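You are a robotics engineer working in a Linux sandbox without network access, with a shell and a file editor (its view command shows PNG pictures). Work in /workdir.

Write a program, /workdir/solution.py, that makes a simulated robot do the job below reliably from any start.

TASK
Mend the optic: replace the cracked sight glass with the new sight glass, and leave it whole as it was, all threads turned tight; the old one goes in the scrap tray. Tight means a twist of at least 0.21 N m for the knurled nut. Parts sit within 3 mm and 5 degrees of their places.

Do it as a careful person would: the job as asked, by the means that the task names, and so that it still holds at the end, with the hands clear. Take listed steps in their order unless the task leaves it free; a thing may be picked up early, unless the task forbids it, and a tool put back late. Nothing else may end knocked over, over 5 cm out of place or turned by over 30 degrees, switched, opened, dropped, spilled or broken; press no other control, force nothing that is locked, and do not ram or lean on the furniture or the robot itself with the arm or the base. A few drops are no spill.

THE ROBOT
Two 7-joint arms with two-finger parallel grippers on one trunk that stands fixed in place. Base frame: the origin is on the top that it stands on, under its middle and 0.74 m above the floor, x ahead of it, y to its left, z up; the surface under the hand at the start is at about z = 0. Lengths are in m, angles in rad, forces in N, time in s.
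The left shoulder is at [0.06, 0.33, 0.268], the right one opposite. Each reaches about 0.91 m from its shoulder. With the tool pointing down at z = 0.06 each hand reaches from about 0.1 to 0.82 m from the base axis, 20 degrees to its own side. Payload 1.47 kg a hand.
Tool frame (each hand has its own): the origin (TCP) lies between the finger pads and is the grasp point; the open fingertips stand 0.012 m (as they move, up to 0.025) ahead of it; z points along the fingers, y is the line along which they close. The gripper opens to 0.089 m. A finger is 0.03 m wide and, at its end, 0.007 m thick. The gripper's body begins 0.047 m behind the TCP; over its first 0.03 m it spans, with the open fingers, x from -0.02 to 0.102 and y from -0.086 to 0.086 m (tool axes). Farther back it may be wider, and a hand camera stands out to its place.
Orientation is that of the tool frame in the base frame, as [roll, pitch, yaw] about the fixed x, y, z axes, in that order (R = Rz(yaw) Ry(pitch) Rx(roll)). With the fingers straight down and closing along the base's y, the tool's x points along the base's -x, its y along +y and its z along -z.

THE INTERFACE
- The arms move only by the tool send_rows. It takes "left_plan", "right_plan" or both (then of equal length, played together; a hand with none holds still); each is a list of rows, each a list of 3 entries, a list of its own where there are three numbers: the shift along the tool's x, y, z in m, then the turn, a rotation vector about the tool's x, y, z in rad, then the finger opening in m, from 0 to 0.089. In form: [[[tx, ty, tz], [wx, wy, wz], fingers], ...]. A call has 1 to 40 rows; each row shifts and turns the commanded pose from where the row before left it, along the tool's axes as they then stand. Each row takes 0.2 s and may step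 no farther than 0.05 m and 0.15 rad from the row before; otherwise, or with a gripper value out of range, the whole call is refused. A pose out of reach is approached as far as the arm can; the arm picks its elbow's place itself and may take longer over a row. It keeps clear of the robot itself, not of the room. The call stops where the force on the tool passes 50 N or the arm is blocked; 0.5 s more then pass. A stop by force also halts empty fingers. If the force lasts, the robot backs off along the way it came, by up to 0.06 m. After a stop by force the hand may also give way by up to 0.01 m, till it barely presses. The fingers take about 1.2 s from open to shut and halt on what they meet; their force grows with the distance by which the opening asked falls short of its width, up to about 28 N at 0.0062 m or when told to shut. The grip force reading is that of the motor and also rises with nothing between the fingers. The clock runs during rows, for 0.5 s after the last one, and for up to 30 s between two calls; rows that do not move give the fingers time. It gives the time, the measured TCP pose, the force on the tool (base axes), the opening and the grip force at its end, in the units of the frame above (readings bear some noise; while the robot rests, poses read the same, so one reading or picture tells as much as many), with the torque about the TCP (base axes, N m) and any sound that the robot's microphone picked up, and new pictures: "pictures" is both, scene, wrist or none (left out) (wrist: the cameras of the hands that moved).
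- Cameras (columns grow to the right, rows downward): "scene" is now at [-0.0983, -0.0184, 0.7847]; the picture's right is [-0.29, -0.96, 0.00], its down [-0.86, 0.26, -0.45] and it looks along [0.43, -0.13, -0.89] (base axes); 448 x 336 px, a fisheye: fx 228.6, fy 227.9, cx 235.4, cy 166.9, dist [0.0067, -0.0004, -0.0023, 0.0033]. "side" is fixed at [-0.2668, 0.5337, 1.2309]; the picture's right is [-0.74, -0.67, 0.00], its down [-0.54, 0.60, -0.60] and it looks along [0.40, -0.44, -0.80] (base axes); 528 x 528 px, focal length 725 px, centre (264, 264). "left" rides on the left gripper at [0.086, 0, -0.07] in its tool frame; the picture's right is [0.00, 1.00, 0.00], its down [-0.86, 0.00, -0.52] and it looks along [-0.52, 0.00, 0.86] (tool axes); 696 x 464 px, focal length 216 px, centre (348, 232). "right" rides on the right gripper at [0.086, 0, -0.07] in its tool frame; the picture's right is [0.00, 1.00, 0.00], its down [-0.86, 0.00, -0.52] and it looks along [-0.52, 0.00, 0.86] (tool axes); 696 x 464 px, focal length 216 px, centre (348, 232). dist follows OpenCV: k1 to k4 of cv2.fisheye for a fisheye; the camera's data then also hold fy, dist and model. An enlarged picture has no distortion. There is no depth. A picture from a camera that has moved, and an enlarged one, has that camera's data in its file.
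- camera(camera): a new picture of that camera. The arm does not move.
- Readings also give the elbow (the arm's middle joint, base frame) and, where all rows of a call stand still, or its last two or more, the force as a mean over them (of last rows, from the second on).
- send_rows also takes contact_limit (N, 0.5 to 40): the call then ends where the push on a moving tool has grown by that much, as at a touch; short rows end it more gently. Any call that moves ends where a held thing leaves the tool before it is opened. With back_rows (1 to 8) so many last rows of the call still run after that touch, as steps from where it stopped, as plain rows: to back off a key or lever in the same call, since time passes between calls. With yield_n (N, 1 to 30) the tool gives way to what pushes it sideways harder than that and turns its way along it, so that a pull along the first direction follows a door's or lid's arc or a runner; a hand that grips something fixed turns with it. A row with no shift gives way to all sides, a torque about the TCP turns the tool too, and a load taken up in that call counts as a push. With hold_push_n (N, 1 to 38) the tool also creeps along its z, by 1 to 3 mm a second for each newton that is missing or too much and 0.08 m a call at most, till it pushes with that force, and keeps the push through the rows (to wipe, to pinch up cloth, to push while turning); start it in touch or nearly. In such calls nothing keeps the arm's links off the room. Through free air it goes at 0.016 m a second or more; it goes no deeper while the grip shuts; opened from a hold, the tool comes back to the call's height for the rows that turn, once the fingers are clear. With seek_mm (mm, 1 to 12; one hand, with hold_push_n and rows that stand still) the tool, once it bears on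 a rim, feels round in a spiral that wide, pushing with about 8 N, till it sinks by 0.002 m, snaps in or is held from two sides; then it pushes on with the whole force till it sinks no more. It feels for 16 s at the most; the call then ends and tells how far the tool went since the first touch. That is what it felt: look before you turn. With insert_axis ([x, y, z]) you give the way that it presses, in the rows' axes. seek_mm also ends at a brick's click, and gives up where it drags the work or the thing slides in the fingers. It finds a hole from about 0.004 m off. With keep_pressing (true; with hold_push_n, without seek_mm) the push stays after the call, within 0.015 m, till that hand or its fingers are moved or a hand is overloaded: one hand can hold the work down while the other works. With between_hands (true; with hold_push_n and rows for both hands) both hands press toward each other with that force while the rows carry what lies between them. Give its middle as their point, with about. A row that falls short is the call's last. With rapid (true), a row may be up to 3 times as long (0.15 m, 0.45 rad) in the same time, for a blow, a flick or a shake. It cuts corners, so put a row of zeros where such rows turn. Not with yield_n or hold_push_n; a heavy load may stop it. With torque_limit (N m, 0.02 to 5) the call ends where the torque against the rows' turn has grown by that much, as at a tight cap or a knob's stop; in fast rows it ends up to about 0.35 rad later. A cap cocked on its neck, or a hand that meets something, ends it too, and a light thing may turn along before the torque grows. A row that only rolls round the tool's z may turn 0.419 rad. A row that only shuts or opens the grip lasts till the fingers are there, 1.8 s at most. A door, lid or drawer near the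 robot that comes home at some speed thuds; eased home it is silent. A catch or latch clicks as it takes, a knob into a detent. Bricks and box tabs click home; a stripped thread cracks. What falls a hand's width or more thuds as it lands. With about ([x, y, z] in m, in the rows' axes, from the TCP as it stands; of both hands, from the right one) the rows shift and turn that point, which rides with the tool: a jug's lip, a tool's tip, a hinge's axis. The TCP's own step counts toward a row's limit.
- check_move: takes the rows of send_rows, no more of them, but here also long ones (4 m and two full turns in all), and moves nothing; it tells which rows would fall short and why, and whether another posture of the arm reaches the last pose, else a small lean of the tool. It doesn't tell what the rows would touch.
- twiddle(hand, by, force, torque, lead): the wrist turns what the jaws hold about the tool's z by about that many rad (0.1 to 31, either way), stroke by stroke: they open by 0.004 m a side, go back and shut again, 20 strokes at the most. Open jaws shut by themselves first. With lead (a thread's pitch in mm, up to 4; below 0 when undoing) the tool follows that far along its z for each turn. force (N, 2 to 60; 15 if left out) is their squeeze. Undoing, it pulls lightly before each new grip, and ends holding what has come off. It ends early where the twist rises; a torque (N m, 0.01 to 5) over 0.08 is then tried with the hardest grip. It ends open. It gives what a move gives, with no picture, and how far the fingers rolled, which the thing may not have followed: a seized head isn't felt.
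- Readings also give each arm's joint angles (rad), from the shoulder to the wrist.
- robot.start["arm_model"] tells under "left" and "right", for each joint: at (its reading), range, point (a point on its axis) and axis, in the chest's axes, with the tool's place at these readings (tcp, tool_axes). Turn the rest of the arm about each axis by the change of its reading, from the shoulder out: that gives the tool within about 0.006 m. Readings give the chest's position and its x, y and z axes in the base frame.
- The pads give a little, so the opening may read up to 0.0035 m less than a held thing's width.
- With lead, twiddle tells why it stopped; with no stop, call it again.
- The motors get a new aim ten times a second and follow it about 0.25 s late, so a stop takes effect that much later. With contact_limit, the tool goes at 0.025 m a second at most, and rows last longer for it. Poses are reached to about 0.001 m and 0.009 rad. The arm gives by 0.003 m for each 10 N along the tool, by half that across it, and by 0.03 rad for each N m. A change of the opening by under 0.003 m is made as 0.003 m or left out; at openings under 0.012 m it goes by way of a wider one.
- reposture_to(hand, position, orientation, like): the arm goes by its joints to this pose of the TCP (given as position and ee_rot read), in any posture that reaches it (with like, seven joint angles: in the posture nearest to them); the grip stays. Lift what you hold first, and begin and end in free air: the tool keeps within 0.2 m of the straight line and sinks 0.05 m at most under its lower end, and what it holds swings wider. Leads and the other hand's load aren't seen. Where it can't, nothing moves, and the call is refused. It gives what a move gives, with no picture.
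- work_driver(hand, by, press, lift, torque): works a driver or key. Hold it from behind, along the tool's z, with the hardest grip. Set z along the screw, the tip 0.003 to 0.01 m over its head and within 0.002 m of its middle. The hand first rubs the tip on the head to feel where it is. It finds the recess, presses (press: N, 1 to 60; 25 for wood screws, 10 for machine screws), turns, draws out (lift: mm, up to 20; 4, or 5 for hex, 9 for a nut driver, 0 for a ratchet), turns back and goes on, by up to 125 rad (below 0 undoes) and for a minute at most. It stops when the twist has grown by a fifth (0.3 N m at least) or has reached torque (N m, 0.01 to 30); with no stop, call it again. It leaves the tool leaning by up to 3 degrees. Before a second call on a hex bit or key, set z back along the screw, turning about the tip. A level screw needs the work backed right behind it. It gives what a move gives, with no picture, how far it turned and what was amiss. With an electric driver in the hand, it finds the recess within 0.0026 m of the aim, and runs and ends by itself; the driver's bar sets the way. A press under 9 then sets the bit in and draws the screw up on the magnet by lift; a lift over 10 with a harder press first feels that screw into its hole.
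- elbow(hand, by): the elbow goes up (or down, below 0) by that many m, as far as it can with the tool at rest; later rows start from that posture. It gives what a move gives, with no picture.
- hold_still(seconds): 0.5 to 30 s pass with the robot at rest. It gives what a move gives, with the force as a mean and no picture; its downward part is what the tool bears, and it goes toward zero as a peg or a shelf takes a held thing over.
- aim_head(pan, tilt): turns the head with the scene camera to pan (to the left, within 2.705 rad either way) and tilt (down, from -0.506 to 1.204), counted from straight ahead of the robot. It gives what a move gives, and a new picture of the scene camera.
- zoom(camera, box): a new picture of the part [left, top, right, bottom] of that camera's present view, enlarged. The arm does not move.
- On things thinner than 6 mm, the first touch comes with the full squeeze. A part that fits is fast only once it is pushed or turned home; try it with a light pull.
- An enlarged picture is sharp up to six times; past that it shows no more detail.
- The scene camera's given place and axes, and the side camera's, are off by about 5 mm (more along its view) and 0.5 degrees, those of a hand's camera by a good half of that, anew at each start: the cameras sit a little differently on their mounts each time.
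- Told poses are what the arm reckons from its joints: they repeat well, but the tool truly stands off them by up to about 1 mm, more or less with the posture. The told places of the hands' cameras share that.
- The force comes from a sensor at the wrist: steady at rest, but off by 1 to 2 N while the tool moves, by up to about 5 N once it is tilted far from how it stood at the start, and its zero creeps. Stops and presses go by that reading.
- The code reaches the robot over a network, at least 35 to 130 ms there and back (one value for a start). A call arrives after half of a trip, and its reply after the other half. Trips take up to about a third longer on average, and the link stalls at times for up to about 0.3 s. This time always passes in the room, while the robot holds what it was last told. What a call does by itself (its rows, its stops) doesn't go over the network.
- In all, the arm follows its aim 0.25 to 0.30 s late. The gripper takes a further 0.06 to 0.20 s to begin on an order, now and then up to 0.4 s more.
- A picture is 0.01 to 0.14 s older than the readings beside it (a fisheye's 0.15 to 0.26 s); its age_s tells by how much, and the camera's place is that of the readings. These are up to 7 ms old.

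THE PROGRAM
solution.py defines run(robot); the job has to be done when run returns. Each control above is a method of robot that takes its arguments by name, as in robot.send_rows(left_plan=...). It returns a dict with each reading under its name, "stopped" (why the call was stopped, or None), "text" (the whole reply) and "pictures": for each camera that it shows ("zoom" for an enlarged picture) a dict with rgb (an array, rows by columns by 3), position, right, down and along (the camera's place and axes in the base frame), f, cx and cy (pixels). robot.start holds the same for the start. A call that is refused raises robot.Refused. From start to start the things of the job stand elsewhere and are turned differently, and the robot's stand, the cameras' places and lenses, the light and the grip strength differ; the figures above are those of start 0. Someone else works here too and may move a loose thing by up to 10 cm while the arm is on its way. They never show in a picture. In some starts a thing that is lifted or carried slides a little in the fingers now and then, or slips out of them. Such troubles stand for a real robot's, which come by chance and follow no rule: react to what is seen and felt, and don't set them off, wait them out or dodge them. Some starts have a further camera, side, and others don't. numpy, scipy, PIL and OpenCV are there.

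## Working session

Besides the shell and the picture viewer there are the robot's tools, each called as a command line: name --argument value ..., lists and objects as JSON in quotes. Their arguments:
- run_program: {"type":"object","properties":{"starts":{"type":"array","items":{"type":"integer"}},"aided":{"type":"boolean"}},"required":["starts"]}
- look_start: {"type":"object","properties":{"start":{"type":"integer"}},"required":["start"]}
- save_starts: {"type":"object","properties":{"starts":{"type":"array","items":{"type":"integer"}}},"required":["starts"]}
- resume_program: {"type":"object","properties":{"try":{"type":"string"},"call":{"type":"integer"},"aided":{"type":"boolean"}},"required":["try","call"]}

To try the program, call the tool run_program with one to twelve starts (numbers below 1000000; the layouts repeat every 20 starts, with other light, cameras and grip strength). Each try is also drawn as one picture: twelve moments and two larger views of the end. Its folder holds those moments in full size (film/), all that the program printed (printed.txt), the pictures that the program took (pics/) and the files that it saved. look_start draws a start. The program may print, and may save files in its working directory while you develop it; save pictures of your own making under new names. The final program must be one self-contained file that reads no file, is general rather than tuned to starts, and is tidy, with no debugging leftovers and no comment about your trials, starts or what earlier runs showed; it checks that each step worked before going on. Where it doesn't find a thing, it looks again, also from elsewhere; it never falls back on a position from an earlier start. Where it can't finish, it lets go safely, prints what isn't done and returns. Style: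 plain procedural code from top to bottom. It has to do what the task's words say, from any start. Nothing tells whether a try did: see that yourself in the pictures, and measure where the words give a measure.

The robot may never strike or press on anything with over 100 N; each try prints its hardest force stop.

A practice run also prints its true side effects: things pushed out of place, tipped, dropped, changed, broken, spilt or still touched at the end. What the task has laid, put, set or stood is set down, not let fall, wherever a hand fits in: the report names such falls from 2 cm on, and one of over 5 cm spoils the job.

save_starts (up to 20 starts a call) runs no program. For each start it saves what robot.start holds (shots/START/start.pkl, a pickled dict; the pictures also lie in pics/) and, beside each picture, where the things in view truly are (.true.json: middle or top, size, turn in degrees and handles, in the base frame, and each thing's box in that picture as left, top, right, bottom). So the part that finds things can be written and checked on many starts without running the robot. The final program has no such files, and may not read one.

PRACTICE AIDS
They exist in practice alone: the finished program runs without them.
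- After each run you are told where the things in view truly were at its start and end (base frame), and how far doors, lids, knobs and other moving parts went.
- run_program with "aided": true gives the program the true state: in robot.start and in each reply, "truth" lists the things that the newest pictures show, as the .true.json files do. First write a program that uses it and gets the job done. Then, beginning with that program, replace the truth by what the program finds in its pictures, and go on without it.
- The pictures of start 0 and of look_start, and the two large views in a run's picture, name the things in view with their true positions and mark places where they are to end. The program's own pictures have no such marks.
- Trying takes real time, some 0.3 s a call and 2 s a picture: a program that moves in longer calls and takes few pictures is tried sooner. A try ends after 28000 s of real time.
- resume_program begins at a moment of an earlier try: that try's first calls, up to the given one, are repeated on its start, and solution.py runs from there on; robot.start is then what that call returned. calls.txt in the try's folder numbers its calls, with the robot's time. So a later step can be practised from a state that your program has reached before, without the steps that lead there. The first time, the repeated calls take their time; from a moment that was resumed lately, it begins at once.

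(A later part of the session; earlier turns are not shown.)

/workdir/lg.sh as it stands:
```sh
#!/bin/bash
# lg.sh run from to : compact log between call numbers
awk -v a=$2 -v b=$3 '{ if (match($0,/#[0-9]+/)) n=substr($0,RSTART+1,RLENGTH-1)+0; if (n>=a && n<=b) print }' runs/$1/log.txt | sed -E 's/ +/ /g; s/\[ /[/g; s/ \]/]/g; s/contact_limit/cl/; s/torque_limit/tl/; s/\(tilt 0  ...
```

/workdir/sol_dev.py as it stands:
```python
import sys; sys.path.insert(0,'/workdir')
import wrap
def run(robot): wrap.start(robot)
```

run_program --starts '[40,41,42,43,44,45,46,47,48,49]' --aided true

```text
start 40: the program ran to its end; ended at 514 s after 300 calls; force stops 0; side effects: none; picture: runs/015_start40/film.png
truly, at the start (base frame, m): new sight glass middle [0.255, -0.089, 0.019], turned 91.0 degrees; top seal middle [0.305, 0.07, 0.116], turned -90.0 degrees; optic head middle [0.305, 0.07, 0.132], turned -90.0 degrees; knurled nut middle [0.305, 0.07, 0.16], turned -90.0 degrees; cork middle [0.305, 0.07, 0.168], turned -90.0 degrees; cracked sight glass middle [0.305, 0.07, 0.095], turned -90.0 degrees; optic scrap top [0.28, -0.231, 0.004], turned 153.0 degrees; leaflet middle [0.484, 0.187, 0.133], turned -83.0 degrees; scrap tray middle [0.28, -0.231, 0.015], turned 153.0 degrees
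truly, at the end (base frame, m): new sight glass middle [0.305, 0.07, 0.095], turned 66.0 degrees; top seal middle [0.305, 0.07, 0.116], turned -95.0 degrees; optic head middle [0.305, 0.07, 0.132], turned -91.0 degrees; knurled nut middle [0.305, 0.07, 0.16], turned -176.0 degrees; cork middle [0.305, 0.07, 0.168], turned -176.0 degrees; cracked sight glass middle [0.281, -0.233, 0.023], turned -75.0 degrees; optic scrap top [0.28, -0.231, 0.004], turned 153.0 degrees; leaflet middle [0.484, 0.187, 0.133], turned -83.0 degrees; scrap tray middle [0.28, -0.231, 0.015], turned 153.0 degrees
calls 300 t 513.5

start 41: the program ran to its end; ended at 475 s after 325 calls; force stops 0; side effects: none; picture: runs/015_start41/film.png
truly, at the start (base frame, m): new sight glass middle [0.357, 0.032, 0.019], turned -107.0 degrees; top seal middle [0.255, 0.12, 0.116], turned -90.0 degrees; optic head middle [0.255, 0.12, 0.132], turned -90.0 degrees; knurled nut middle [0.255, 0.12, 0.16], turned -90.0 degrees; cork middle [0.255, 0.12, 0.168], turned -90.0 degrees; cracked sight glass middle [0.255, 0.12, 0.095], turned -90.0 degrees; optic scrap top [0.284, -0.099, 0.004], turned -94.0 degrees; leaflet middle [0.517, 0.065, 0.133], turned -87.0 degrees
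truly, at the end (base frame, m): new sight glass middle [0.255, 0.12, 0.095], turned -127.0 degrees; top seal middle [0.255, 0.12, 0.116], turned -91.0 degrees; optic head middle [0.255, 0.12, 0.132], turned -90.0 degrees; knurled nut middle [0.255, 0.12, 0.16], turned 95.0 degrees; cork middle [0.255, 0.12, 0.168], turned 95.0 degrees; cracked sight glass middle [0.285, -0.1, 0.023], turned -90.0 degrees; optic scrap top [0.284, -0.099, 0.004], turned -94.0 degrees; leaflet middle [0.517, 0.065, 0.133], turned -87.0 degrees; scrap tray middle [0.284, -0.099, 0.015], turned -94.0 degrees
Trying again: the new glass is not where it was.
calls 325 t 474.7

start 42: the program ran to its end; ended at 232 s after 168 calls; force stops 0; side effects: none; picture: runs/015_start42/film.png
truly, at the start (base frame, m): new sight glass middle [0.257, 0.063, 0.019], turned -4.0 degrees; top seal middle [0.255, 0.22, 0.116], turned -90.0 degrees; optic head middle [0.255, 0.22, 0.132], turned -90.0 degrees; knurled nut middle [0.255, 0.22, 0.16], turned -90.0 degrees; cork middle [0.255, 0.22, 0.168], turned -90.0 degrees; cracked sight glass middle [0.255, 0.22, 0.095], turned -90.0 degrees; optic scrap top [0.156, -0.059, 0.004], turned -53.0 degrees; leaflet middle [0.447, 0.214, 0.133], turned -84.0 degrees; scrap tray middle [0.156, -0.059, 0.015], turned -53.0 degrees
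truly, at the end (base frame, m): new sight glass middle [0.257, 0.063, 0.019], turned -4.0 degrees; top seal middle [0.255, 0.22, 0.116], turned -90.0 degrees; optic head middle [0.255, 0.22, 0.132], turned -90.0 degrees; knurled nut middle [0.255, 0.22, 0.166], turned -88.0 degrees; cork middle [0.255, 0.22, 0.174], turned -88.0 degrees; cracked sight glass middle [0.255, 0.22, 0.095], turned -90.0 degrees; optic scrap top [0.156, -0.059, 0.004], turned -53.0 degrees; leaflet middle [0.447, 0.214, 0.133], turned -84.0 degrees; scrap tray middle [0.156, -0.059, 0.015], turned -53.0 degrees
Trying again: the nut does not come off.
Trying again: the hand has no room there.
Trying again: the hand has no room there.
EXC Mishap('the nut could not be moved')
calls 168 t 230.2

start 43: the program ran to its end; ended at 462 s after 303 calls; force stops 0; side effects: none; picture: runs/015_start43/film.png
truly, at the start (base frame, m): new sight glass middle [0.352, 0.068, 0.019], turned -107.0 degrees; top seal middle [0.305, 0.22, 0.116], turned -90.0 degrees; optic head middle [0.305, 0.22, 0.132], turned -90.0 degrees; knurled nut middle [0.305, 0.22, 0.16], turned -90.0 degrees; cork middle [0.305, 0.22, 0.168], turned -90.0 degrees; cracked sight glass middle [0.305, 0.22, 0.095], turned -90.0 degrees; optic scrap top [0.319, -0.071, 0.004], turned 3.0 degrees; scrap tray middle [0.319, -0.071, 0.015], turned 3.0 degrees; leaflet middle [0.562, 0.195, 0.133], turned -77.0 degrees; clamp bar middle [0.385, 0.66, 0.004], turned -97.0 degrees
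truly, at the end (base frame, m): new sight glass middle [0.305, 0.22, 0.095], turned -107.0 degrees; top seal middle [0.305, 0.22, 0.116], turned -90.0 degrees; optic head middle [0.305, 0.22, 0.132], turned -90.0 degrees; knurled nut middle [0.305, 0.22, 0.16], turned -156.0 degrees; cork middle [0.305, 0.22, 0.168], turned -156.0 degrees; cracked sight glass middle [0.32, -0.072, 0.023], turned -90.0 degrees; optic scrap top [0.319, -0.071, 0.004], turned 3.0 degrees; leaflet middle [0.562, 0.195, 0.133], turned -77.0 degrees; scrap tray middle [0.319, -0.071, 0.015], turned 3.0 degrees
calls 303 t 462.2

start 44: the program ran to its end; ended at 505 s after 327 calls; force stops 0; side effects: none; picture: runs/015_start44/film.png
truly, at the start (base frame, m): new sight glass middle [0.215, 0.198, 0.019], turned 83.0 degrees; top seal middle [0.305, 0.22, 0.116], turned -90.0 degrees; optic head middle [0.305, 0.22, 0.132], turned -90.0 degrees; knurled nut middle [0.305, 0.22, 0.16], turned -90.0 degrees; cork middle [0.305, 0.22, 0.168], turned -90.0 degrees; cracked sight glass middle [0.305, 0.22, 0.095], turned -90.0 degrees; optic scrap top [0.229, -0.071, 0.004], turned -39.0 degrees; leaflet middle [0.583, 0.087, 0.133], turned -85.0 degrees; clamp bar middle [0.385, 0.66, 0.004], turned -97.0 degrees; scrap tray middle [0.229, -0.071, 0.015], turned -39.0 degrees
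truly, at the end (base frame, m): new sight glass middle [0.305, 0.22, 0.095], turned 83.0 degrees; top seal middle [0.305, 0.22, 0.116], turned -90.0 degrees; optic head middle [0.304, 0.22, 0.132], turned -90.0 degrees; knurled nut middle [0.305, 0.22, 0.16], turned -164.0 degrees; cork middle [0.305, 0.22, 0.168], turned -164.0 degrees; cracked sight glass middle [0.23, -0.073, 0.023], turned -90.0 degrees; optic scrap top [0.229, -0.071, 0.004], turned -39.0 degrees; leaflet middle [0.583, 0.087, 0.133], turned -85.0 degrees; scrap tray middle [0.229, -0.071, 0.015], turned -39.0 degrees
calls 327 t 505.3

start 45: the program ran to its end; ended at 221 s after 151 calls; force stops 0; side effects: optic glass old is still touched; picture: runs/015_start45/film.png
truly, at the start (base frame, m): new sight glass middle [0.094, 0.148, 0.019], turned 41.0 degrees; top seal middle [0.205, 0.12, 0.116], turned -90.0 degrees; optic head middle [0.205, 0.12, 0.132], turned -90.0 degrees; knurled nut middle [0.205, 0.12, 0.16], turned -90.0 degrees; cork middle [0.205, 0.12, 0.168], turned -90.0 degrees; cracked sight glass middle [0.205, 0.12, 0.095], turned -90.0 degrees; optic scrap top [0.117, -0.179, 0.004], turned -156.0 degrees; leaflet middle [0.427, 0.075, 0.133], turned -102.0 degrees
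truly, at the end (base frame, m): new sight glass middle [0.094, 0.148, 0.019], turned 41.0 degrees; top seal middle [0.321, 0.31, 0.007], turned -94.0 degrees; optic head middle [0.251, 0.25, 0.009], turned -90.0 degrees; knurled nut middle [0.252, -0.01, 0.019], turned 80.0 degrees; cork middle [0.252, -0.01, 0.027], turned 80.0 degrees; cracked sight glass middle [0.14, -0.169, 0.231], turned -90.0 degrees; optic scrap top [0.117, -0.179, 0.004], turned -156.0 degrees; scrap tray middle [0.117, -0.179, 0.015], turned -156.0 degrees; leaflet middle [0.427, 0.075, 0.133], turned -102.0 degrees
Trying again: the arm did not get where it was sent.
EXC Mishap('the arm did not get where it was sent')
calls 151 t 221.2

start 46: the program ran to its end; ended at 492 s after 315 calls; force stops 0; side effects: none; picture: runs/015_start46/film.png
truly, at the start (base frame, m): new sight glass middle [0.365, 0.022, 0.019], turned 42.0 degrees; top seal middle [0.305, 0.17, 0.116], turned -90.0 degrees; optic head middle [0.305, 0.17, 0.132], turned -90.0 degrees; knurled nut middle [0.305, 0.17, 0.16], turned -90.0 degrees; cork middle [0.305, 0.17, 0.168], turned -90.0 degrees; cracked sight glass middle [0.305, 0.17, 0.095], turned -90.0 degrees; optic scrap top [0.206, 0.013, 0.004], turned -172.0 degrees; leaflet middle [0.545, 0.217, 0.133], turned -81.0 degrees; scrap tray middle [0.206, 0.013, 0.015], turned -172.0 degrees
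truly, at the end (base frame, m): new sight glass middle [0.305, 0.17, 0.095], turned 40.0 degrees; top seal middle [0.305, 0.17, 0.116], turned -95.0 degrees; optic head middle [0.305, 0.17, 0.132], turned -90.0 degrees; knurled nut middle [0.305, 0.17, 0.16], turned 4.0 degrees; cork middle [0.305, 0.17, 0.168], turned 4.0 degrees; cracked sight glass middle [0.207, 0.012, 0.023], turned -90.0 degrees; optic scrap top [0.206, 0.013, 0.004], turned -172.0 degrees; leaflet middle [0.545, 0.217, 0.133], turned -81.0 degrees; scrap tray middle [0.206, 0.013, 0.015], turned -172.0 degrees
calls 315 t 492.1

start 47: the program ran to its end; ended at 219 s after 205 calls; force stops 0; side effects: none; picture: runs/015_start47/film.png
truly, at the start (base frame, m): new sight glass middle [0.289, 0.053, 0.019], turned -28.0 degrees; top seal middle [0.205, 0.22, 0.116], turned -90.0 degrees; optic head middle [0.205, 0.22, 0.132], turned -90.0 degrees; knurled nut middle [0.205, 0.22, 0.16], turned -90.0 degrees; cork middle [0.205, 0.22, 0.168], turned -90.0 degrees; cracked sight glass middle [0.205, 0.22, 0.095], turned -90.0 degrees; optic scrap top [0.149, 0.038, 0.004], turned 75.0 degrees; leaflet middle [0.447, 0.189, 0.133], turned -87.0 degrees; clamp bar middle [0.285, 0.66, 0.004], turned -97.0 degrees; scrap tray middle [0.149, 0.038, 0.015], turned 75.0 degrees
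truly, at the end (base frame, m): new sight glass middle [0.289, 0.053, 0.019], turned -28.0 degrees; top seal middle [0.205, 0.22, 0.116], turned -90.0 degrees; optic head middle [0.281, 0.47, 0.009], turned -90.0 degrees; knurled nut middle [0.281, 0.351, 0.019], turned 81.0 degrees; cork middle [0.281, 0.351, 0.027], turned 81.0 degrees; cracked sight glass middle [0.205, 0.22, 0.095], turned -90.0 degrees; optic scrap top [0.149, 0.038, 0.004], turned 75.0 degrees; scrap tray middle [0.149, 0.038, 0.015], turned 75.0 degrees; leaflet middle [0.447, 0.189, 0.133], turned -87.0 degrees
Trying again: the arm did not get where it was sent.
EXC Mishap('the seal is nowhere to be seen')
calls 205 t 218.2

start 48: the program ran to its end; ended at 470 s after 303 calls; force stops 0; side effects: none; picture: runs/015_start48/film.png
truly, at the start (base frame, m): new sight glass middle [0.348, 0.171, 0.019], turned -169.0 degrees; top seal middle [0.255, 0.17, 0.116], turned -90.0 degrees; optic head middle [0.255, 0.17, 0.132], turned -90.0 degrees; knurled nut middle [0.255, 0.17, 0.16], turned -90.0 degrees; cork middle [0.255, 0.17, 0.168], turned -90.0 degrees; cracked sight glass middle [0.255, 0.17, 0.095], turned -90.0 degrees; optic scrap top [0.202, 0.0, 0.004], turned -80.0 degrees; leaflet middle [0.513, 0.276, 0.133], turned -98.0 degrees; scrap tray middle [0.202, 0.0, 0.015], turned -80.0 degrees
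truly, at the end (base frame, m): new sight glass middle [0.255, 0.17, 0.095], turned -147.0 degrees; top seal middle [0.255, 0.17, 0.116], turned -85.0 degrees; optic head middle [0.254, 0.17, 0.132], turned -91.0 degrees; knurled nut middle [0.255, 0.17, 0.16], turned 0.0 degrees; cork middle [0.255, 0.17, 0.168], turned 0.0 degrees; cracked sight glass middle [0.202, 0.0, 0.023], turned -90.0 degrees; optic scrap top [0.202, 0.0, 0.004], turned -80.0 degrees; scrap tray middle [0.202, 0.0, 0.015], turned -80.0 degrees; leaflet middle [0.513, 0.276, 0.133], turned -98.0 degrees
calls 303 t 469.7

start 49: the program ran to its end; ended at 479 s after 363 calls; force stops 0; side effects: none; picture: runs/015_start49/film.png
truly, at the start (base frame, m): new sight glass middle [0.152, -0.01, 0.019], turned 59.0 degrees; top seal middle [0.205, 0.17, 0.116], turned -90.0 degrees; optic head middle [0.205, 0.17, 0.132], turned -90.0 degrees; knurled nut middle [0.205, 0.17, 0.16], turned -90.0 degrees; cork middle [0.205, 0.17, 0.168], turned -90.0 degrees; cracked sight glass middle [0.205, 0.17, 0.095], turned -90.0 degrees; optic scrap top [0.29, -0.007, 0.004], turned -9.0 degrees; leaflet middle [0.422, 0.298, 0.133], turned -83.0 degrees; clamp bar middle [0.285, 0.61, 0.004], turned -97.0 degrees
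truly, at the end (base frame, m): new sight glass middle [0.205, 0.17, 0.095], turned 104.0 degrees; top seal middle [0.205, 0.17, 0.116], turned -85.0 degrees; optic head middle [0.205, 0.17, 0.132], turned -90.0 degrees; knurled nut middle [0.205, 0.17, 0.16], turned -158.0 degrees; cork middle [0.205, 0.17, 0.168], turned -158.0 degrees; cracked sight glass middle [0.292, -0.008, 0.023], turned -90.0 degrees; optic scrap top [0.29, -0.007, 0.004], turned -9.0 degrees; leaflet middle [0.452, 0.305, 0.133], turned -85.0 degrees; scrap tray middle [0.29, -0.007, 0.015], turned -9.0 degrees
calls 363 t 478.9
```

```bash
cd /workdir
grep -H -E "TRUTH|MISHAP" runs/015_*/log.txt | grep -v -E "moved (knurled nut|cracked|top seal|optic head) .*-> .*XXXX" | sed 's/runs.015_//; s/log.txt//; s/ \+/ /g' | cut -c1-170; ./lg.sh 015_start42 70 150 150 | grep -E "fit|STOP|cl" | sed -E 's/STOP stopped.*/STOP/' | head -30
```

```text
start40/: TRUTH moved knurled nut [0.305, 0.07, 0.166] -> [0.305, 0.071, 0.174] yaw 104.0 104.0 tilt 0
start41/: TRUTH moved knurled nut [0.255, 0.12, 0.166] -> [0.256, 0.122, 0.173] yaw 3.0 3.0 tilt 0
start41/: TRUTH moved new sight glass [0.357, 0.032, 0.019] -> [0.364, 0.095, 0.019] yaw -107.0 -105.0 tilt 0
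start41/:!!! MISHAP in reach_for the new glass is not where it was
start42/:!!! MISHAP in unscrew_nut the nut does not come off
start42/:!!! MISHAP in best_of the hand has no room there
start42/:!!! MISHAP in best_of the hand has no room there
start42/:!!! MISHAP in transfer the nut could not be moved
start43/: TRUTH moved knurled nut [0.305, 0.22, 0.166] -> [0.307, 0.221, 0.175] yaw 120.0 120.0 tilt 0
start44/: TRUTH moved knurled nut [0.305, 0.22, 0.166] -> [0.307, 0.222, 0.174] yaw 117.0 116.0 tilt 0
start45/: TRUTH moved knurled nut [0.205, 0.12, 0.166] -> [0.206, 0.121, 0.173] yaw -7.0 -8.0 tilt 0
start45/:!!! MISHAP in put_in_tray the arm did not get where it was sent
start46/: TRUTH moved knurled nut [0.305, 0.17, 0.166] -> [0.307, 0.17, 0.175] yaw -74.0 -74.0 tilt 0
start47/: TRUTH moved knurled nut [0.205, 0.22, 0.166] -> [0.206, 0.221, 0.174] yaw -10.0 -10.0 tilt 0
start47/:!!! MISHAP in reach_for the arm did not get where it was sent
start47/:!!! MISHAP in search the seal is nowhere to be seen
start48/: TRUTH moved knurled nut [0.255, 0.17, 0.166] -> [0.256, 0.17, 0.173] yaw -78.0 -78.0 tilt 0
start49/: TRUTH moved knurled nut [0.205, 0.17, 0.166] -> [0.207, 0.171, 0.173] yaw 171.0 171.0 tilt 0
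start49/: TRUTH moved leaflet [0.422, 0.298, 0.133] -> [0.44, 0.302, 0.133] yaw -83.0 -84.0 tilt 0
start49/: TRUTH moved leaflet [0.441, 0.302, 0.133] -> [0.449, 0.304, 0.133] yaw -84.0 -85.0 tilt 0
 fit#74 nut at=[256.4 219.5 142.7] yaw=0.0 d=[-0.2 0. 0.2] sup=[85 96 93] err=[1.4 -0.5 -2.3]  
>>>>> close_on nut
 fit#81 nut at=[256.3 219.4 143.3] yaw=0.0 d=[-0. -0.1 -0.1] sup=[83 96 94] err=[1.3 -0.6 -1.7]  
>>>>> close_on nut
 fit#88 nut at=[256.5 219.4 143.8] yaw=0.0 d=[0.2 -0.1 -0.2] sup=[82 96 96] err=[1.5 -0.6 -2.2]  
>>>>> close_on nut
 fit#95 nut at=[256.6 219.5 144.6] yaw=0.0 d=[0.1 0.1 0.1] sup=[82 97 93] err=[1.6 -0.5 -2.4]  
>>>>> close_on nut
 fit#102 nut at=[256.8 219.6 144.8] yaw=0.0 d=[0.2 0.1 -0.6] sup=[82 96 94] err=[1.8 -0.4 -2.2]  
>>>>> close_on nut
 fit#109 nut at=[256.7 219.4 145.] yaw=0.0 d=[-0.1 -0.2 -0.5] sup=[82 97 93] err=[1.7 -0.6 -2.]  
>>>>> close_on nut
 fit#116 nut at=[256.7 219.7 144.8] yaw=0.0 d=[-0. 0.4 -0.9] sup=[81 96 94] err=[1.7 -0.3 -2.2]  
>>>>> close_on nut
 fit#123 nut at=[256.9 219.6 145.] yaw=0.0 d=[0.2 -0.2 -0.5] sup=[82 97 90] err=[1.9 -0.4 -2.]  
>>>>> close_on nut
 fit#130 nut at=[256.7 219.4 145.1] yaw=0.0 d=[-0.1 -0.1 -0.7] sup=[82 97 89] err=[1.7 -0.6 -1.9]  
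>>>>> close_on nut
 fit#143 nut at=[483.1 -408.8 0.] yaw=0.0 d=[-0.9 -3.8 0.] sup=[3 24 10] err=[228.1 -628.8 -147.]  
 fit#144 nut at=[289.1 282.6 0.] yaw=0.0 d=[-1.9 -12.4 0.] sup=[4 24 100] err=[34.1 62.6 -147.]  
```

```bash
cd /workdir; for s in 45 47; do grep -B4 -m1 "MISHAP" runs/015_start$s/log.txt | sed 's/ \+/ /g' | cut -c1-330; done; grep -h "check:" runs/015_*/log.txt | sed -E 's/#[0-9]+//; s/[0-9.]+//g' | sort | uniq -c | sort -rn | head; grep -c "check:" runs/015_*/log.txt | tr '\n' ' '
```

```text
>>> lift_off
 #150 t=218 send23 {'contact_limit': 15} p=[ 204.1 120.9 204.3] yaw=0.00 lean=[-0.2 -0.3] F=[0.5, 0.3, -0.4] Tz=-0.01 w=40.9 g=27.5 
>> put_in_tray
 #151 t=221 send13 p=[ 138.6 -169.2 249.1] yaw=-0.00 lean=[-0.2 0.1] F=[0.3, 0.1, 0.0] Tz=0.0 w=40.9 g=28.1 ['left hand out of reach, approached as far as the arm can: row 11 (row 11: the arm would meet the other arm; short by 0.012 m and 0.0 rad)']
!!! MISHAP in put_in_tray the arm did not get where it was sent
 #166 check: left hand would fall short: row 3 (row 3: the arm would meet the robot's body; short by 0.124 m and 0.0 rad; another posture of the arm reaches the last pose)
 = best_of at=[ 204.3 219.9 134.5] yaw=0.0 lean=[ 0. 0.]
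 = grasp_for at=[ 204.3 219.9 134.5] yaw=0.0 lean=[ 0. 0.]
 #168 t=198 send14 p=[ 242.6 349.4 202.3] yaw=0.19 lean=[ 0.3 0.1] F=[-0.1, 0.4, -0.6] Tz=0.0 w=68.8 g=0.1 ["left hand out of reach, approached as far as the arm can: row 8 (row 8: the arm would meet the robot's body; short by 0.004 m and 0.0 rad)"]
!!! MISHAP in reach_for the arm did not get where it was sent
     66    check: left hand would fall short: row , ,  (row : the arm would meet the robot's body; short by  m and  rad; another posture of the arm reaches the last p
     14    check: left hand would fall short: row , ,  (row : the arm would meet the robot's body; short by  m and  rad; another posture of the arm reaches the last po
      6    check: left hand would fall short: row ,  (row : the arm would meet the robot's body; short by  m and  rad; another posture of the arm reaches the last pose
      4    check: left hand would fall short: row  (row : the arm would meet the robot's body; short by  m and  rad; another posture of the arm reaches the last pose)
runs/015_start40/log.txt:0 runs/015_start41/log.txt:0 runs/015_start42/log.txt:0 runs/015_start43/log.txt:0 runs/015_start44/log.txt:0 runs/015_start45/log.txt:0 runs/015_start46/log.txt:0 runs/015_start47/log.txt:37 runs/015_start48/log.txt:1 runs/015_start49/log.txt:52 
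```

```bash
cd /workdir; ls; wc -l prog.py; sed -n 1,330p prog.py
```

```text
__pycache__
dev.py
dims.py
grid.py
lg.sh
mont.py
off.py
pics
prog.py
runs
shots
sol_dev.py
solution.py
start0
t1.py
t2.py
t3.py
t4.py
t5.py
v
vis.py
wrap.py
868 prog.py
"""Replaces the optic's cracked sight glass, with the left arm and its hand camera.

Poses are 4 x 4 matrices in the base frame. A part's origin is the middle of its underside.
"""
from types import SimpleNamespace

import cv2
import numpy as np
from scipy.optimize import least_squares
from scipy.spatial import ConvexHull
from scipy.spatial.transform import Rotation


class Mishap(Exception):
    """A step did not work out."""


S = SimpleNamespace()  # the robot and all that is known so far; filled in by run()


# ---------------------------------------------------------------- geometry

def rot(vector):
    return Rotation.from_rotvec(vector).as_matrix()


def rotvec(axes):
    return Rotation.from_matrix(axes).as_rotvec()


def pose(position=(0, 0, 0), axes=np.eye(3)):
    return np.vstack([np.column_stack([axes, position]), [0, 0, 0, 1]])


def upright(position, yaw=0.0):
    return pose(position, rot([0, 0, yaw]))


def hand_down(position, yaw=0.0):
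    """The tool with its fingers down; at yaw 0 the camera is on the robot's side."""
    return pose(position, rot([0, 0, yaw]) @ FLIP)


def at_height(frame, z):
    return pose([*frame[:2, 3], z], frame[:3, :3])


def raised(frame, by):
    return at_height(frame, frame[2, 3] + by)


def apply(frame, points):
    return points @ frame[:3, :3].T + frame[:3, 3]


def heading(axes):
    """The turn about the vertical, counted within the span that the wrist allows."""
    _, _, z, w = Rotation.from_matrix(axes).as_quat()
    return (2 * np.arctan2(z, w) + 1.3) % (2 * np.pi) - 1.3


def between(start, goal, step, turn):
    """Tool poses from start to goal, at most step m and turn rad apart."""
    yaws = [heading(frame[:3, :3] @ FLIP) for frame in (start, goal)]
    leans = [rotvec(frame[:3, :3] @ FLIP @ rot([0, 0, -yaw])) for frame, yaw in zip((start, goal), yaws)]
    shift = goal[:3, 3] - start[:3, 3]
    angle = abs(yaws[1] - yaws[0]) + np.linalg.norm(leans[1] - leans[0])
    count = int(max(np.linalg.norm(shift) / step, angle / turn)) + 1
    return [pose(start[:3, 3] + t * shift,
                 rot((1 - t) * leans[0] + t * leans[1]) @ rot([0, 0, (1 - t) * yaws[0] + t * yaws[1]]) @ FLIP)
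            for t in np.linspace(0, 1, count + 1)]


def ring(radius, z, count=48):
    angles = np.arange(count) * 2 * np.pi / count
    return np.stack([radius * np.cos(angles), radius * np.sin(angles), np.full(count, z)], 1)


def drum(radius, low, high, count=12):
    return np.vstack([ring(radius, low, count), ring(radius, high, count)])


def box(xs, ys, zs):
    return np.array([[x, y, z] for x in xs for y in ys for z in zs], float)


def block(*spans):
    """Points that fill a box."""
    return box(*(np.linspace(low, high, int((high - low) / 0.015) + 2) for low, high in spans))


# ---------------------------------------------------------------- the things and the hand

# width: across the fingers; squeeze: by how much they are told to shut beyond it; grip: the TCP's height over
# the underside; seat: the underside's height on the optic; entry: its height just before it engages;
# marks: outlines, as (points, colour, kind, contrast).
GLASS = SimpleNamespace(width=0.0414, height=0.038, squeeze=0.012, grip=0.036, seat=0.076, entry=0.092, marks=[
    (ring(0.02075, 0.0340), "blue", "line", 0.012),
    (ring(0.02075, 0.0035), "blue", "line", 0.012),
    (ring(0.02068, 0.038), "light", "any", 0.008),
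    (ring(0.01725, 0.038), "light", "any", 0.008)])
NUT = SimpleNamespace(width=0.030, height=0.040, squeeze=0.012, grip=0.027, seat=0.141, entry=0.156, marks=[
    (np.vstack([ring(0.0095, 0.040), drum(0.0115, 0.014, 0.0235, 48)]), "tan", "edge", 0.05),
    (ring(0.0062, 0.040), "light", "any", 0.03),
    (ring(0.0095, 0.040), "light", "any", 0.02)])
HEAD = SimpleNamespace(width=0.042, height=0.018, squeeze=0.012, grip=0.0265, seat=0.123, entry=0.156, marks=[
    (box((-0.0209, 0.0209), (-0.0209, 0.0209), (0, 0.0177)), "dark", "edge", 0.04),
    (box([-0.021], (-0.0143, 0.0143), (0.002, 0.0144)), "light", "edge", 0.06),
    (ring(0.0033, 0.018), "light", "any", 0.02)])
SEAL = SimpleNamespace(width=0.0491, height=0.014, squeeze=0.004, grip=0.0255, seat=0.109, entry=0.152, marks=[
    (drum(0.02455, 0.0002, 0.014, 48), "orange", "edge", 0.06),
    (ring(0.02455, 0.014), "light", "any", 0.02),
    (ring(0.0033, 0.014), "dark", "edge", 0.03)])
PARTS = {"nut": NUT, "head": HEAD, "seal": SEAL, "old glass": GLASS, "new glass": GLASS}
ROD_TOP = 0.152
THREAD_START = 0.147  # height of the nut's underside where its thread takes
PITCH = 0.001
TIGHT = 0.21
TRAY_FLOOR = 0.004

SOLIDS = {  # convex pieces that the hand keeps clear of
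    "optic": [box((-0.06, 0.06), (-0.062, 0.062), (0, 0.01)), box((-0.01, 0.01), (-0.048, 0.048), (0, 0.04)),
              box((0, 0.058), (-0.018, 0.018), (0, 0.072)), drum(0.026, 0, 0.09), drum(0.004, 0, ROD_TOP)],
    "leaflet": [np.vstack([box((0, 0.2), (-0.212, 0.212), [0]), box([0.135], (-0.212, 0.212), [0.267])])],
    "tray": [box((-0.067, 0.067), (-0.057, 0.057), (0, 0.031))],
    "robot": [drum(0.08, 0, 0.25) + (0.06, 0.33, 0), drum(0.08, 0, 0.25) + (0.06, -0.33, 0),
              box((-0.1, 0.04), (-0.06, 0.06), (0, 0.1))],
    "head": [box((-0.021, 0.021), (-0.021, 0.021), (0, 0.018))],
    **{name: [drum(part.width * 0.52, 0, part.height)] for name, part in PARTS.items() if name != "head"},
}

FLIP = np.diag([-1.0, 1.0, -1.0])
HAND = np.vstack([block((-0.035, 0.035), (-0.055, 0.055), (-0.15, -0.047)),
                  block((-0.057, -0.035), (-0.04, 0.04), (-0.118, -0.08)),
                  block((0.035, 0.113), (-0.018, 0.018), (-0.1, -0.065))])
YAWS = np.arange(-2, 12) * np.pi / 8
LOOKOUTS = [(0.27, 0.10), (0.29, -0.15), (0.30, 0.28), (0.38, 0.05), (0.24, -0.02)]
LOOKOUT_HEIGHT = 0.40
CELL = 0.001
TABLE = np.stack(np.meshgrid(np.arange(0.02, 0.62, CELL), np.arange(-0.5, 0.6, CELL), indexing="ij"), -1)


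def hand_points(width):
    """The gripper and what it holds, in the tool frame."""
    side = np.vstack([block((-0.016, 0.016), (width / 2, width / 2 + 0.015), (-0.025, 0.02)),
                      block((-0.016, 0.016), (width / 2, width / 2 + 0.046), (-0.085, -0.022))])
    held = [apply(S.grip, SOLIDS[S.held][0])] if S.held else []
    return np.vstack([HAND, side, side * (1, -1, 1), *held])


def solids(skip=()):
    return [apply(frame, solid) for name, frame in S.where.items()
            if name not in skip and name != S.held for solid in SOLIDS[name]]


def clearances(tools, width, skip=()):
    """The gap between the hand and the things round it, for each of these tool poses."""
    hulls = [ConvexHull(solid).equations for solid in solids(skip)]
    points = hand_points(width)
    return np.array([min((apply(tool, points) @ hull[:, :3].T + hull[:, 3]).max(1).min() for hull in hulls)
                     for tool in tools])


# ---------------------------------------------------------------- pictures

def camera_of(pic):
    return pose(pic["position"], np.array([pic["right"], pic["down"], pic["along"]]).T)


def project(pic, points, lens=None):
    """Pixels of base-frame points; lens is the shift and turn by which the camera sits off its told pose."""
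    lens = S.lens if lens is None else lens
    camera = camera_of(pic) @ pose(lens[:3], rot(lens[3:]))
    rays = (points - camera[:3, 3]) @ camera[:3, :3]
    return rays[..., :2] / np.maximum(rays[..., 2:], 1e-3) * pic["f"] + (pic["cx"] - 0.5, pic["cy"] - 0.5)


def channel(pic, colour):
    """How light, dark, tan, orange, red or blue each pixel is, against the grey of the table."""
    if colour not in pic:
        r, g, b = cv2.split(cv2.GaussianBlur((pic["rgb"] / S.white).astype(np.float32), (0, 0), 1.0))
        total = r + g + b + 40
        rg, gb, light = (r - g) / total, (g - b) / total, np.log(total) / 6
        pic.update(light=light, dark=-light, tan=gb + np.minimum(rg, 0.3 - 1.5 * rg) / 2,
                   orange=np.minimum(rg, 4 * gb), red=rg - 2 * np.abs(gb), blue=(b - (r + g) / 2) / total)
    return pic[colour]


def note_camera(pic):
    """Averages where the camera rides on the tool, and takes the tool's pose from it, as that is steadier."""
    S.mounts.append(np.linalg.inv(tool_of(S.reading)) @ camera_of(pic))
    mean = np.mean(S.mounts, 0)
    S.mount = pose(mean[:3, 3], rot(rotvec(mean[:3, :3])))
    S.tool = camera_of(pic) @ np.linalg.inv(S.mount)
    return pic


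def zoom(*corners):
    return note_camera(S.robot.zoom(camera="left", box=[float(v) for v in corners])["pictures"]["zoom"])


def overview():
    return note_camera(S.robot.camera(camera="left")["pictures"]["left"])


def close_up(point, radius):
    """An enlarged picture of what lies within radius of a point."""
    full = S.robot.start["pictures"]["left"]
    size = np.array(full["rgb"].shape[1::-1])
    ray = apply(np.linalg.inv(S.tool @ S.mount), point)
    depth = max(ray[2], 0.05)
    half = np.clip(full["f"] * radius / depth, size[1] / 12, size[1] / 2) * size / size[1]
    middle = np.clip(ray[:2] / depth * full["f"] + (full["cx"], full["cy"]), half, size - half)
    return zoom(*(middle - half), *(middle + half))


def tiles():
    """Enlarged pictures of the table ahead of the fingers."""
    return [zoom(left, top, left + 232, top + 155) for top in (0, 115) for left in (136, 328)]


# ---------------------------------------------------------------- rough search, on maps of the table

def on_plane(pic, image, z):
    """An image laid out over TABLE, as if all it shows lay at height z."""
    pixels = project(pic, np.dstack([TABLE, np.full(TABLE.shape[:2], z)])).astype(np.float32)
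    return cv2.remap(image.astype(np.float32), pixels, None, cv2.INTER_LINEAR)


def open_view(pic, skip):
    """The pixels that neither the fingers nor known things cover."""
    mask = np.ones(pic["rgb"].shape[:2], np.uint8)
    mask[max(0, int(pic["cy"] + 0.16 * pic["f"])):] = 0
    for solid in solids(skip):
        pixels = np.clip(project(pic, solid), -20000, 20000).astype(np.int32)
        cv2.fillConvexPoly(mask, cv2.convexHull(pixels), 0)
    return cv2.erode(mask, np.ones((5, 5)))


def patches(pic, mask, colour, level, z, size):
    """For each place, how much of the colour there is round it, within about that size."""
    image = channel(pic, colour)
    if colour == "dark":
        image = image - np.median(image)
    return cv2.GaussianBlur(on_plane(pic, np.clip(image / level, 0, 1) * mask, z), (0, 0), 0.35 * size / CELL)


def circles(pic, mask, colour, level, z, radii):
    """For each place, how well the edges round it run along circles of these radii."""
    gx, gy = np.gradient(cv2.GaussianBlur(on_plane(pic, channel(pic, colour), z), (0, 0), 0.7))
    weight = (cv2.erode(on_plane(pic, mask, z), np.ones((5, 5))) > 0.99) / (gx * gx + gy * gy + level ** 2)
    x, y = np.mgrid[-25:26, -25:26] * CELL + 1e-9
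    band = sum(np.exp(-0.5 * ((np.hypot(x, y) - radius) / CELL) ** 2) for radius in radii)
    band /= band.sum() * (x * x + y * y)
    return (cv2.filter2D((gx * gx - gy * gy) * weight, -1, band * (x * x - y * y))
            + cv2.filter2D(2 * gx * gy * weight, -1, band * 2 * x * y))


def likeness(pic, name, z):
    """For each place, how much it looks as if the part stood there with its underside at z."""
    mask = open_view(pic, [name] + (["tray"] if z == TRAY_FLOOR else []))
    if name == "nut":
        return patches(pic, mask, "tan", 0.1, z + 0.032, 0.022)
    if name == "head":
        return patches(pic, mask, "dark", 0.15, z + 0.012, 0.046)
    if name == "seal":
        return patches(pic, mask, "orange", 0.15, z + 0.010, 0.05)
    return (circles(pic, mask, "light", 0.003, z + 0.038, (0.017, 0.0205))
            + sum(circles(pic, mask, "blue", 0.004, z + height, [0.0205]) for height in (0.004, 0.034)))


def peaks(chart, least, count=3):
    """The best places of a chart, best first."""
    places = []
    while len(places) < count and chart.max() > least:
        places.append(TABLE[np.unravel_index(chart.argmax(), chart.shape)])
        chart = chart * (np.linalg.norm(TABLE - places[-1], axis=2) > 0.025)
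    return places


def spot_leaflet(pic):
    """The leaflet's front edge is the longest step from the table up to something lighter."""
    light = on_plane(pic, channel(pic, "light"), 0)
    seen = on_plane(pic, open_view(pic, S.where), 0) > 0.99
    step = np.clip(np.roll(light, -5, 0) - np.roll(light, 5, 0), 0, 0.03) / 0.03 * np.roll(seen, 5, 0)
    best = (0.5, None)
    for yaw in np.radians(np.arange(-30, 30.1, 1.0)):
        line = np.zeros((421, 421), np.float32)
        end = 210 * np.array([np.cos(yaw), -np.sin(yaw)])
        cv2.line(line, *(tuple(int(v) for v in np.rint(210 + sign * end)) for sign in (-1, 1)), 1.0, 5)
        chart = cv2.filter2D(step.astype(np.float32), -1, line / line.sum(), borderType=cv2.BORDER_CONSTANT)
        if chart.max() > best[0]:
            best = (chart.max(), upright([*peaks(chart, 0, 1)[0], 0], yaw))
    return best[1]


def spot_tray(pic):
    """The tray is the red patch of its size."""
    red = on_plane(pic, channel(pic, "red") * open_view(pic, ["tray", *PARTS]), 0.02) > 0.07
    for outline in cv2.findContours(red.astype(np.uint8), cv2.RETR_EXTERNAL, cv2.CHAIN_APPROX_SIMPLE)[0]:
        (column, row), (first, second), angle = cv2.minAreaRect(outline)
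        if 0.095 < min(first, second) * CELL and 0.12 < max(first, second) * CELL < 0.175:
            yaw = np.radians(90 - angle if first > second else -angle)
            return upright([*TABLE[int(row), int(column)], 0], yaw)
    return None


# ---------------------------------------------------------------- exact poses, from outlines

def trace(pixels, count=72):
    """Even samples along the hull of some pixels: as weights of those pixels, with outward normals."""
    hull = cv2.convexHull(pixels.astype(np.float32), returnPoints=False)[:, 0]
    after = np.roll(hull, -1)
    sides = pixels[after] - pixels[hull]
    lengths = np.linalg.norm(sides, axis=1) + 1e-9
    ends = np.cumsum(lengths)
    at = (np.arange(count) + 0.5) / count * ends[-1]
    side = np.searchsorted(ends, at)
    rest = (ends[side] - at) / lengths[side]
    mix = np.zeros((count, len(pixels)))
    mix[np.arange(count), hull[side]] = rest
    mix[np.arange(count), after[side]] += 1 - rest
    return mix, sides[side, ::-1] * (1, -1) / lengths[side, None]


def strength(pic, mark, pixels, normals):
    """How strongly a mark's edge or line shows at these pixels; 1 is plain to see."""
    _, colour, kind, contrast = mark

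    def sample(offset):
```

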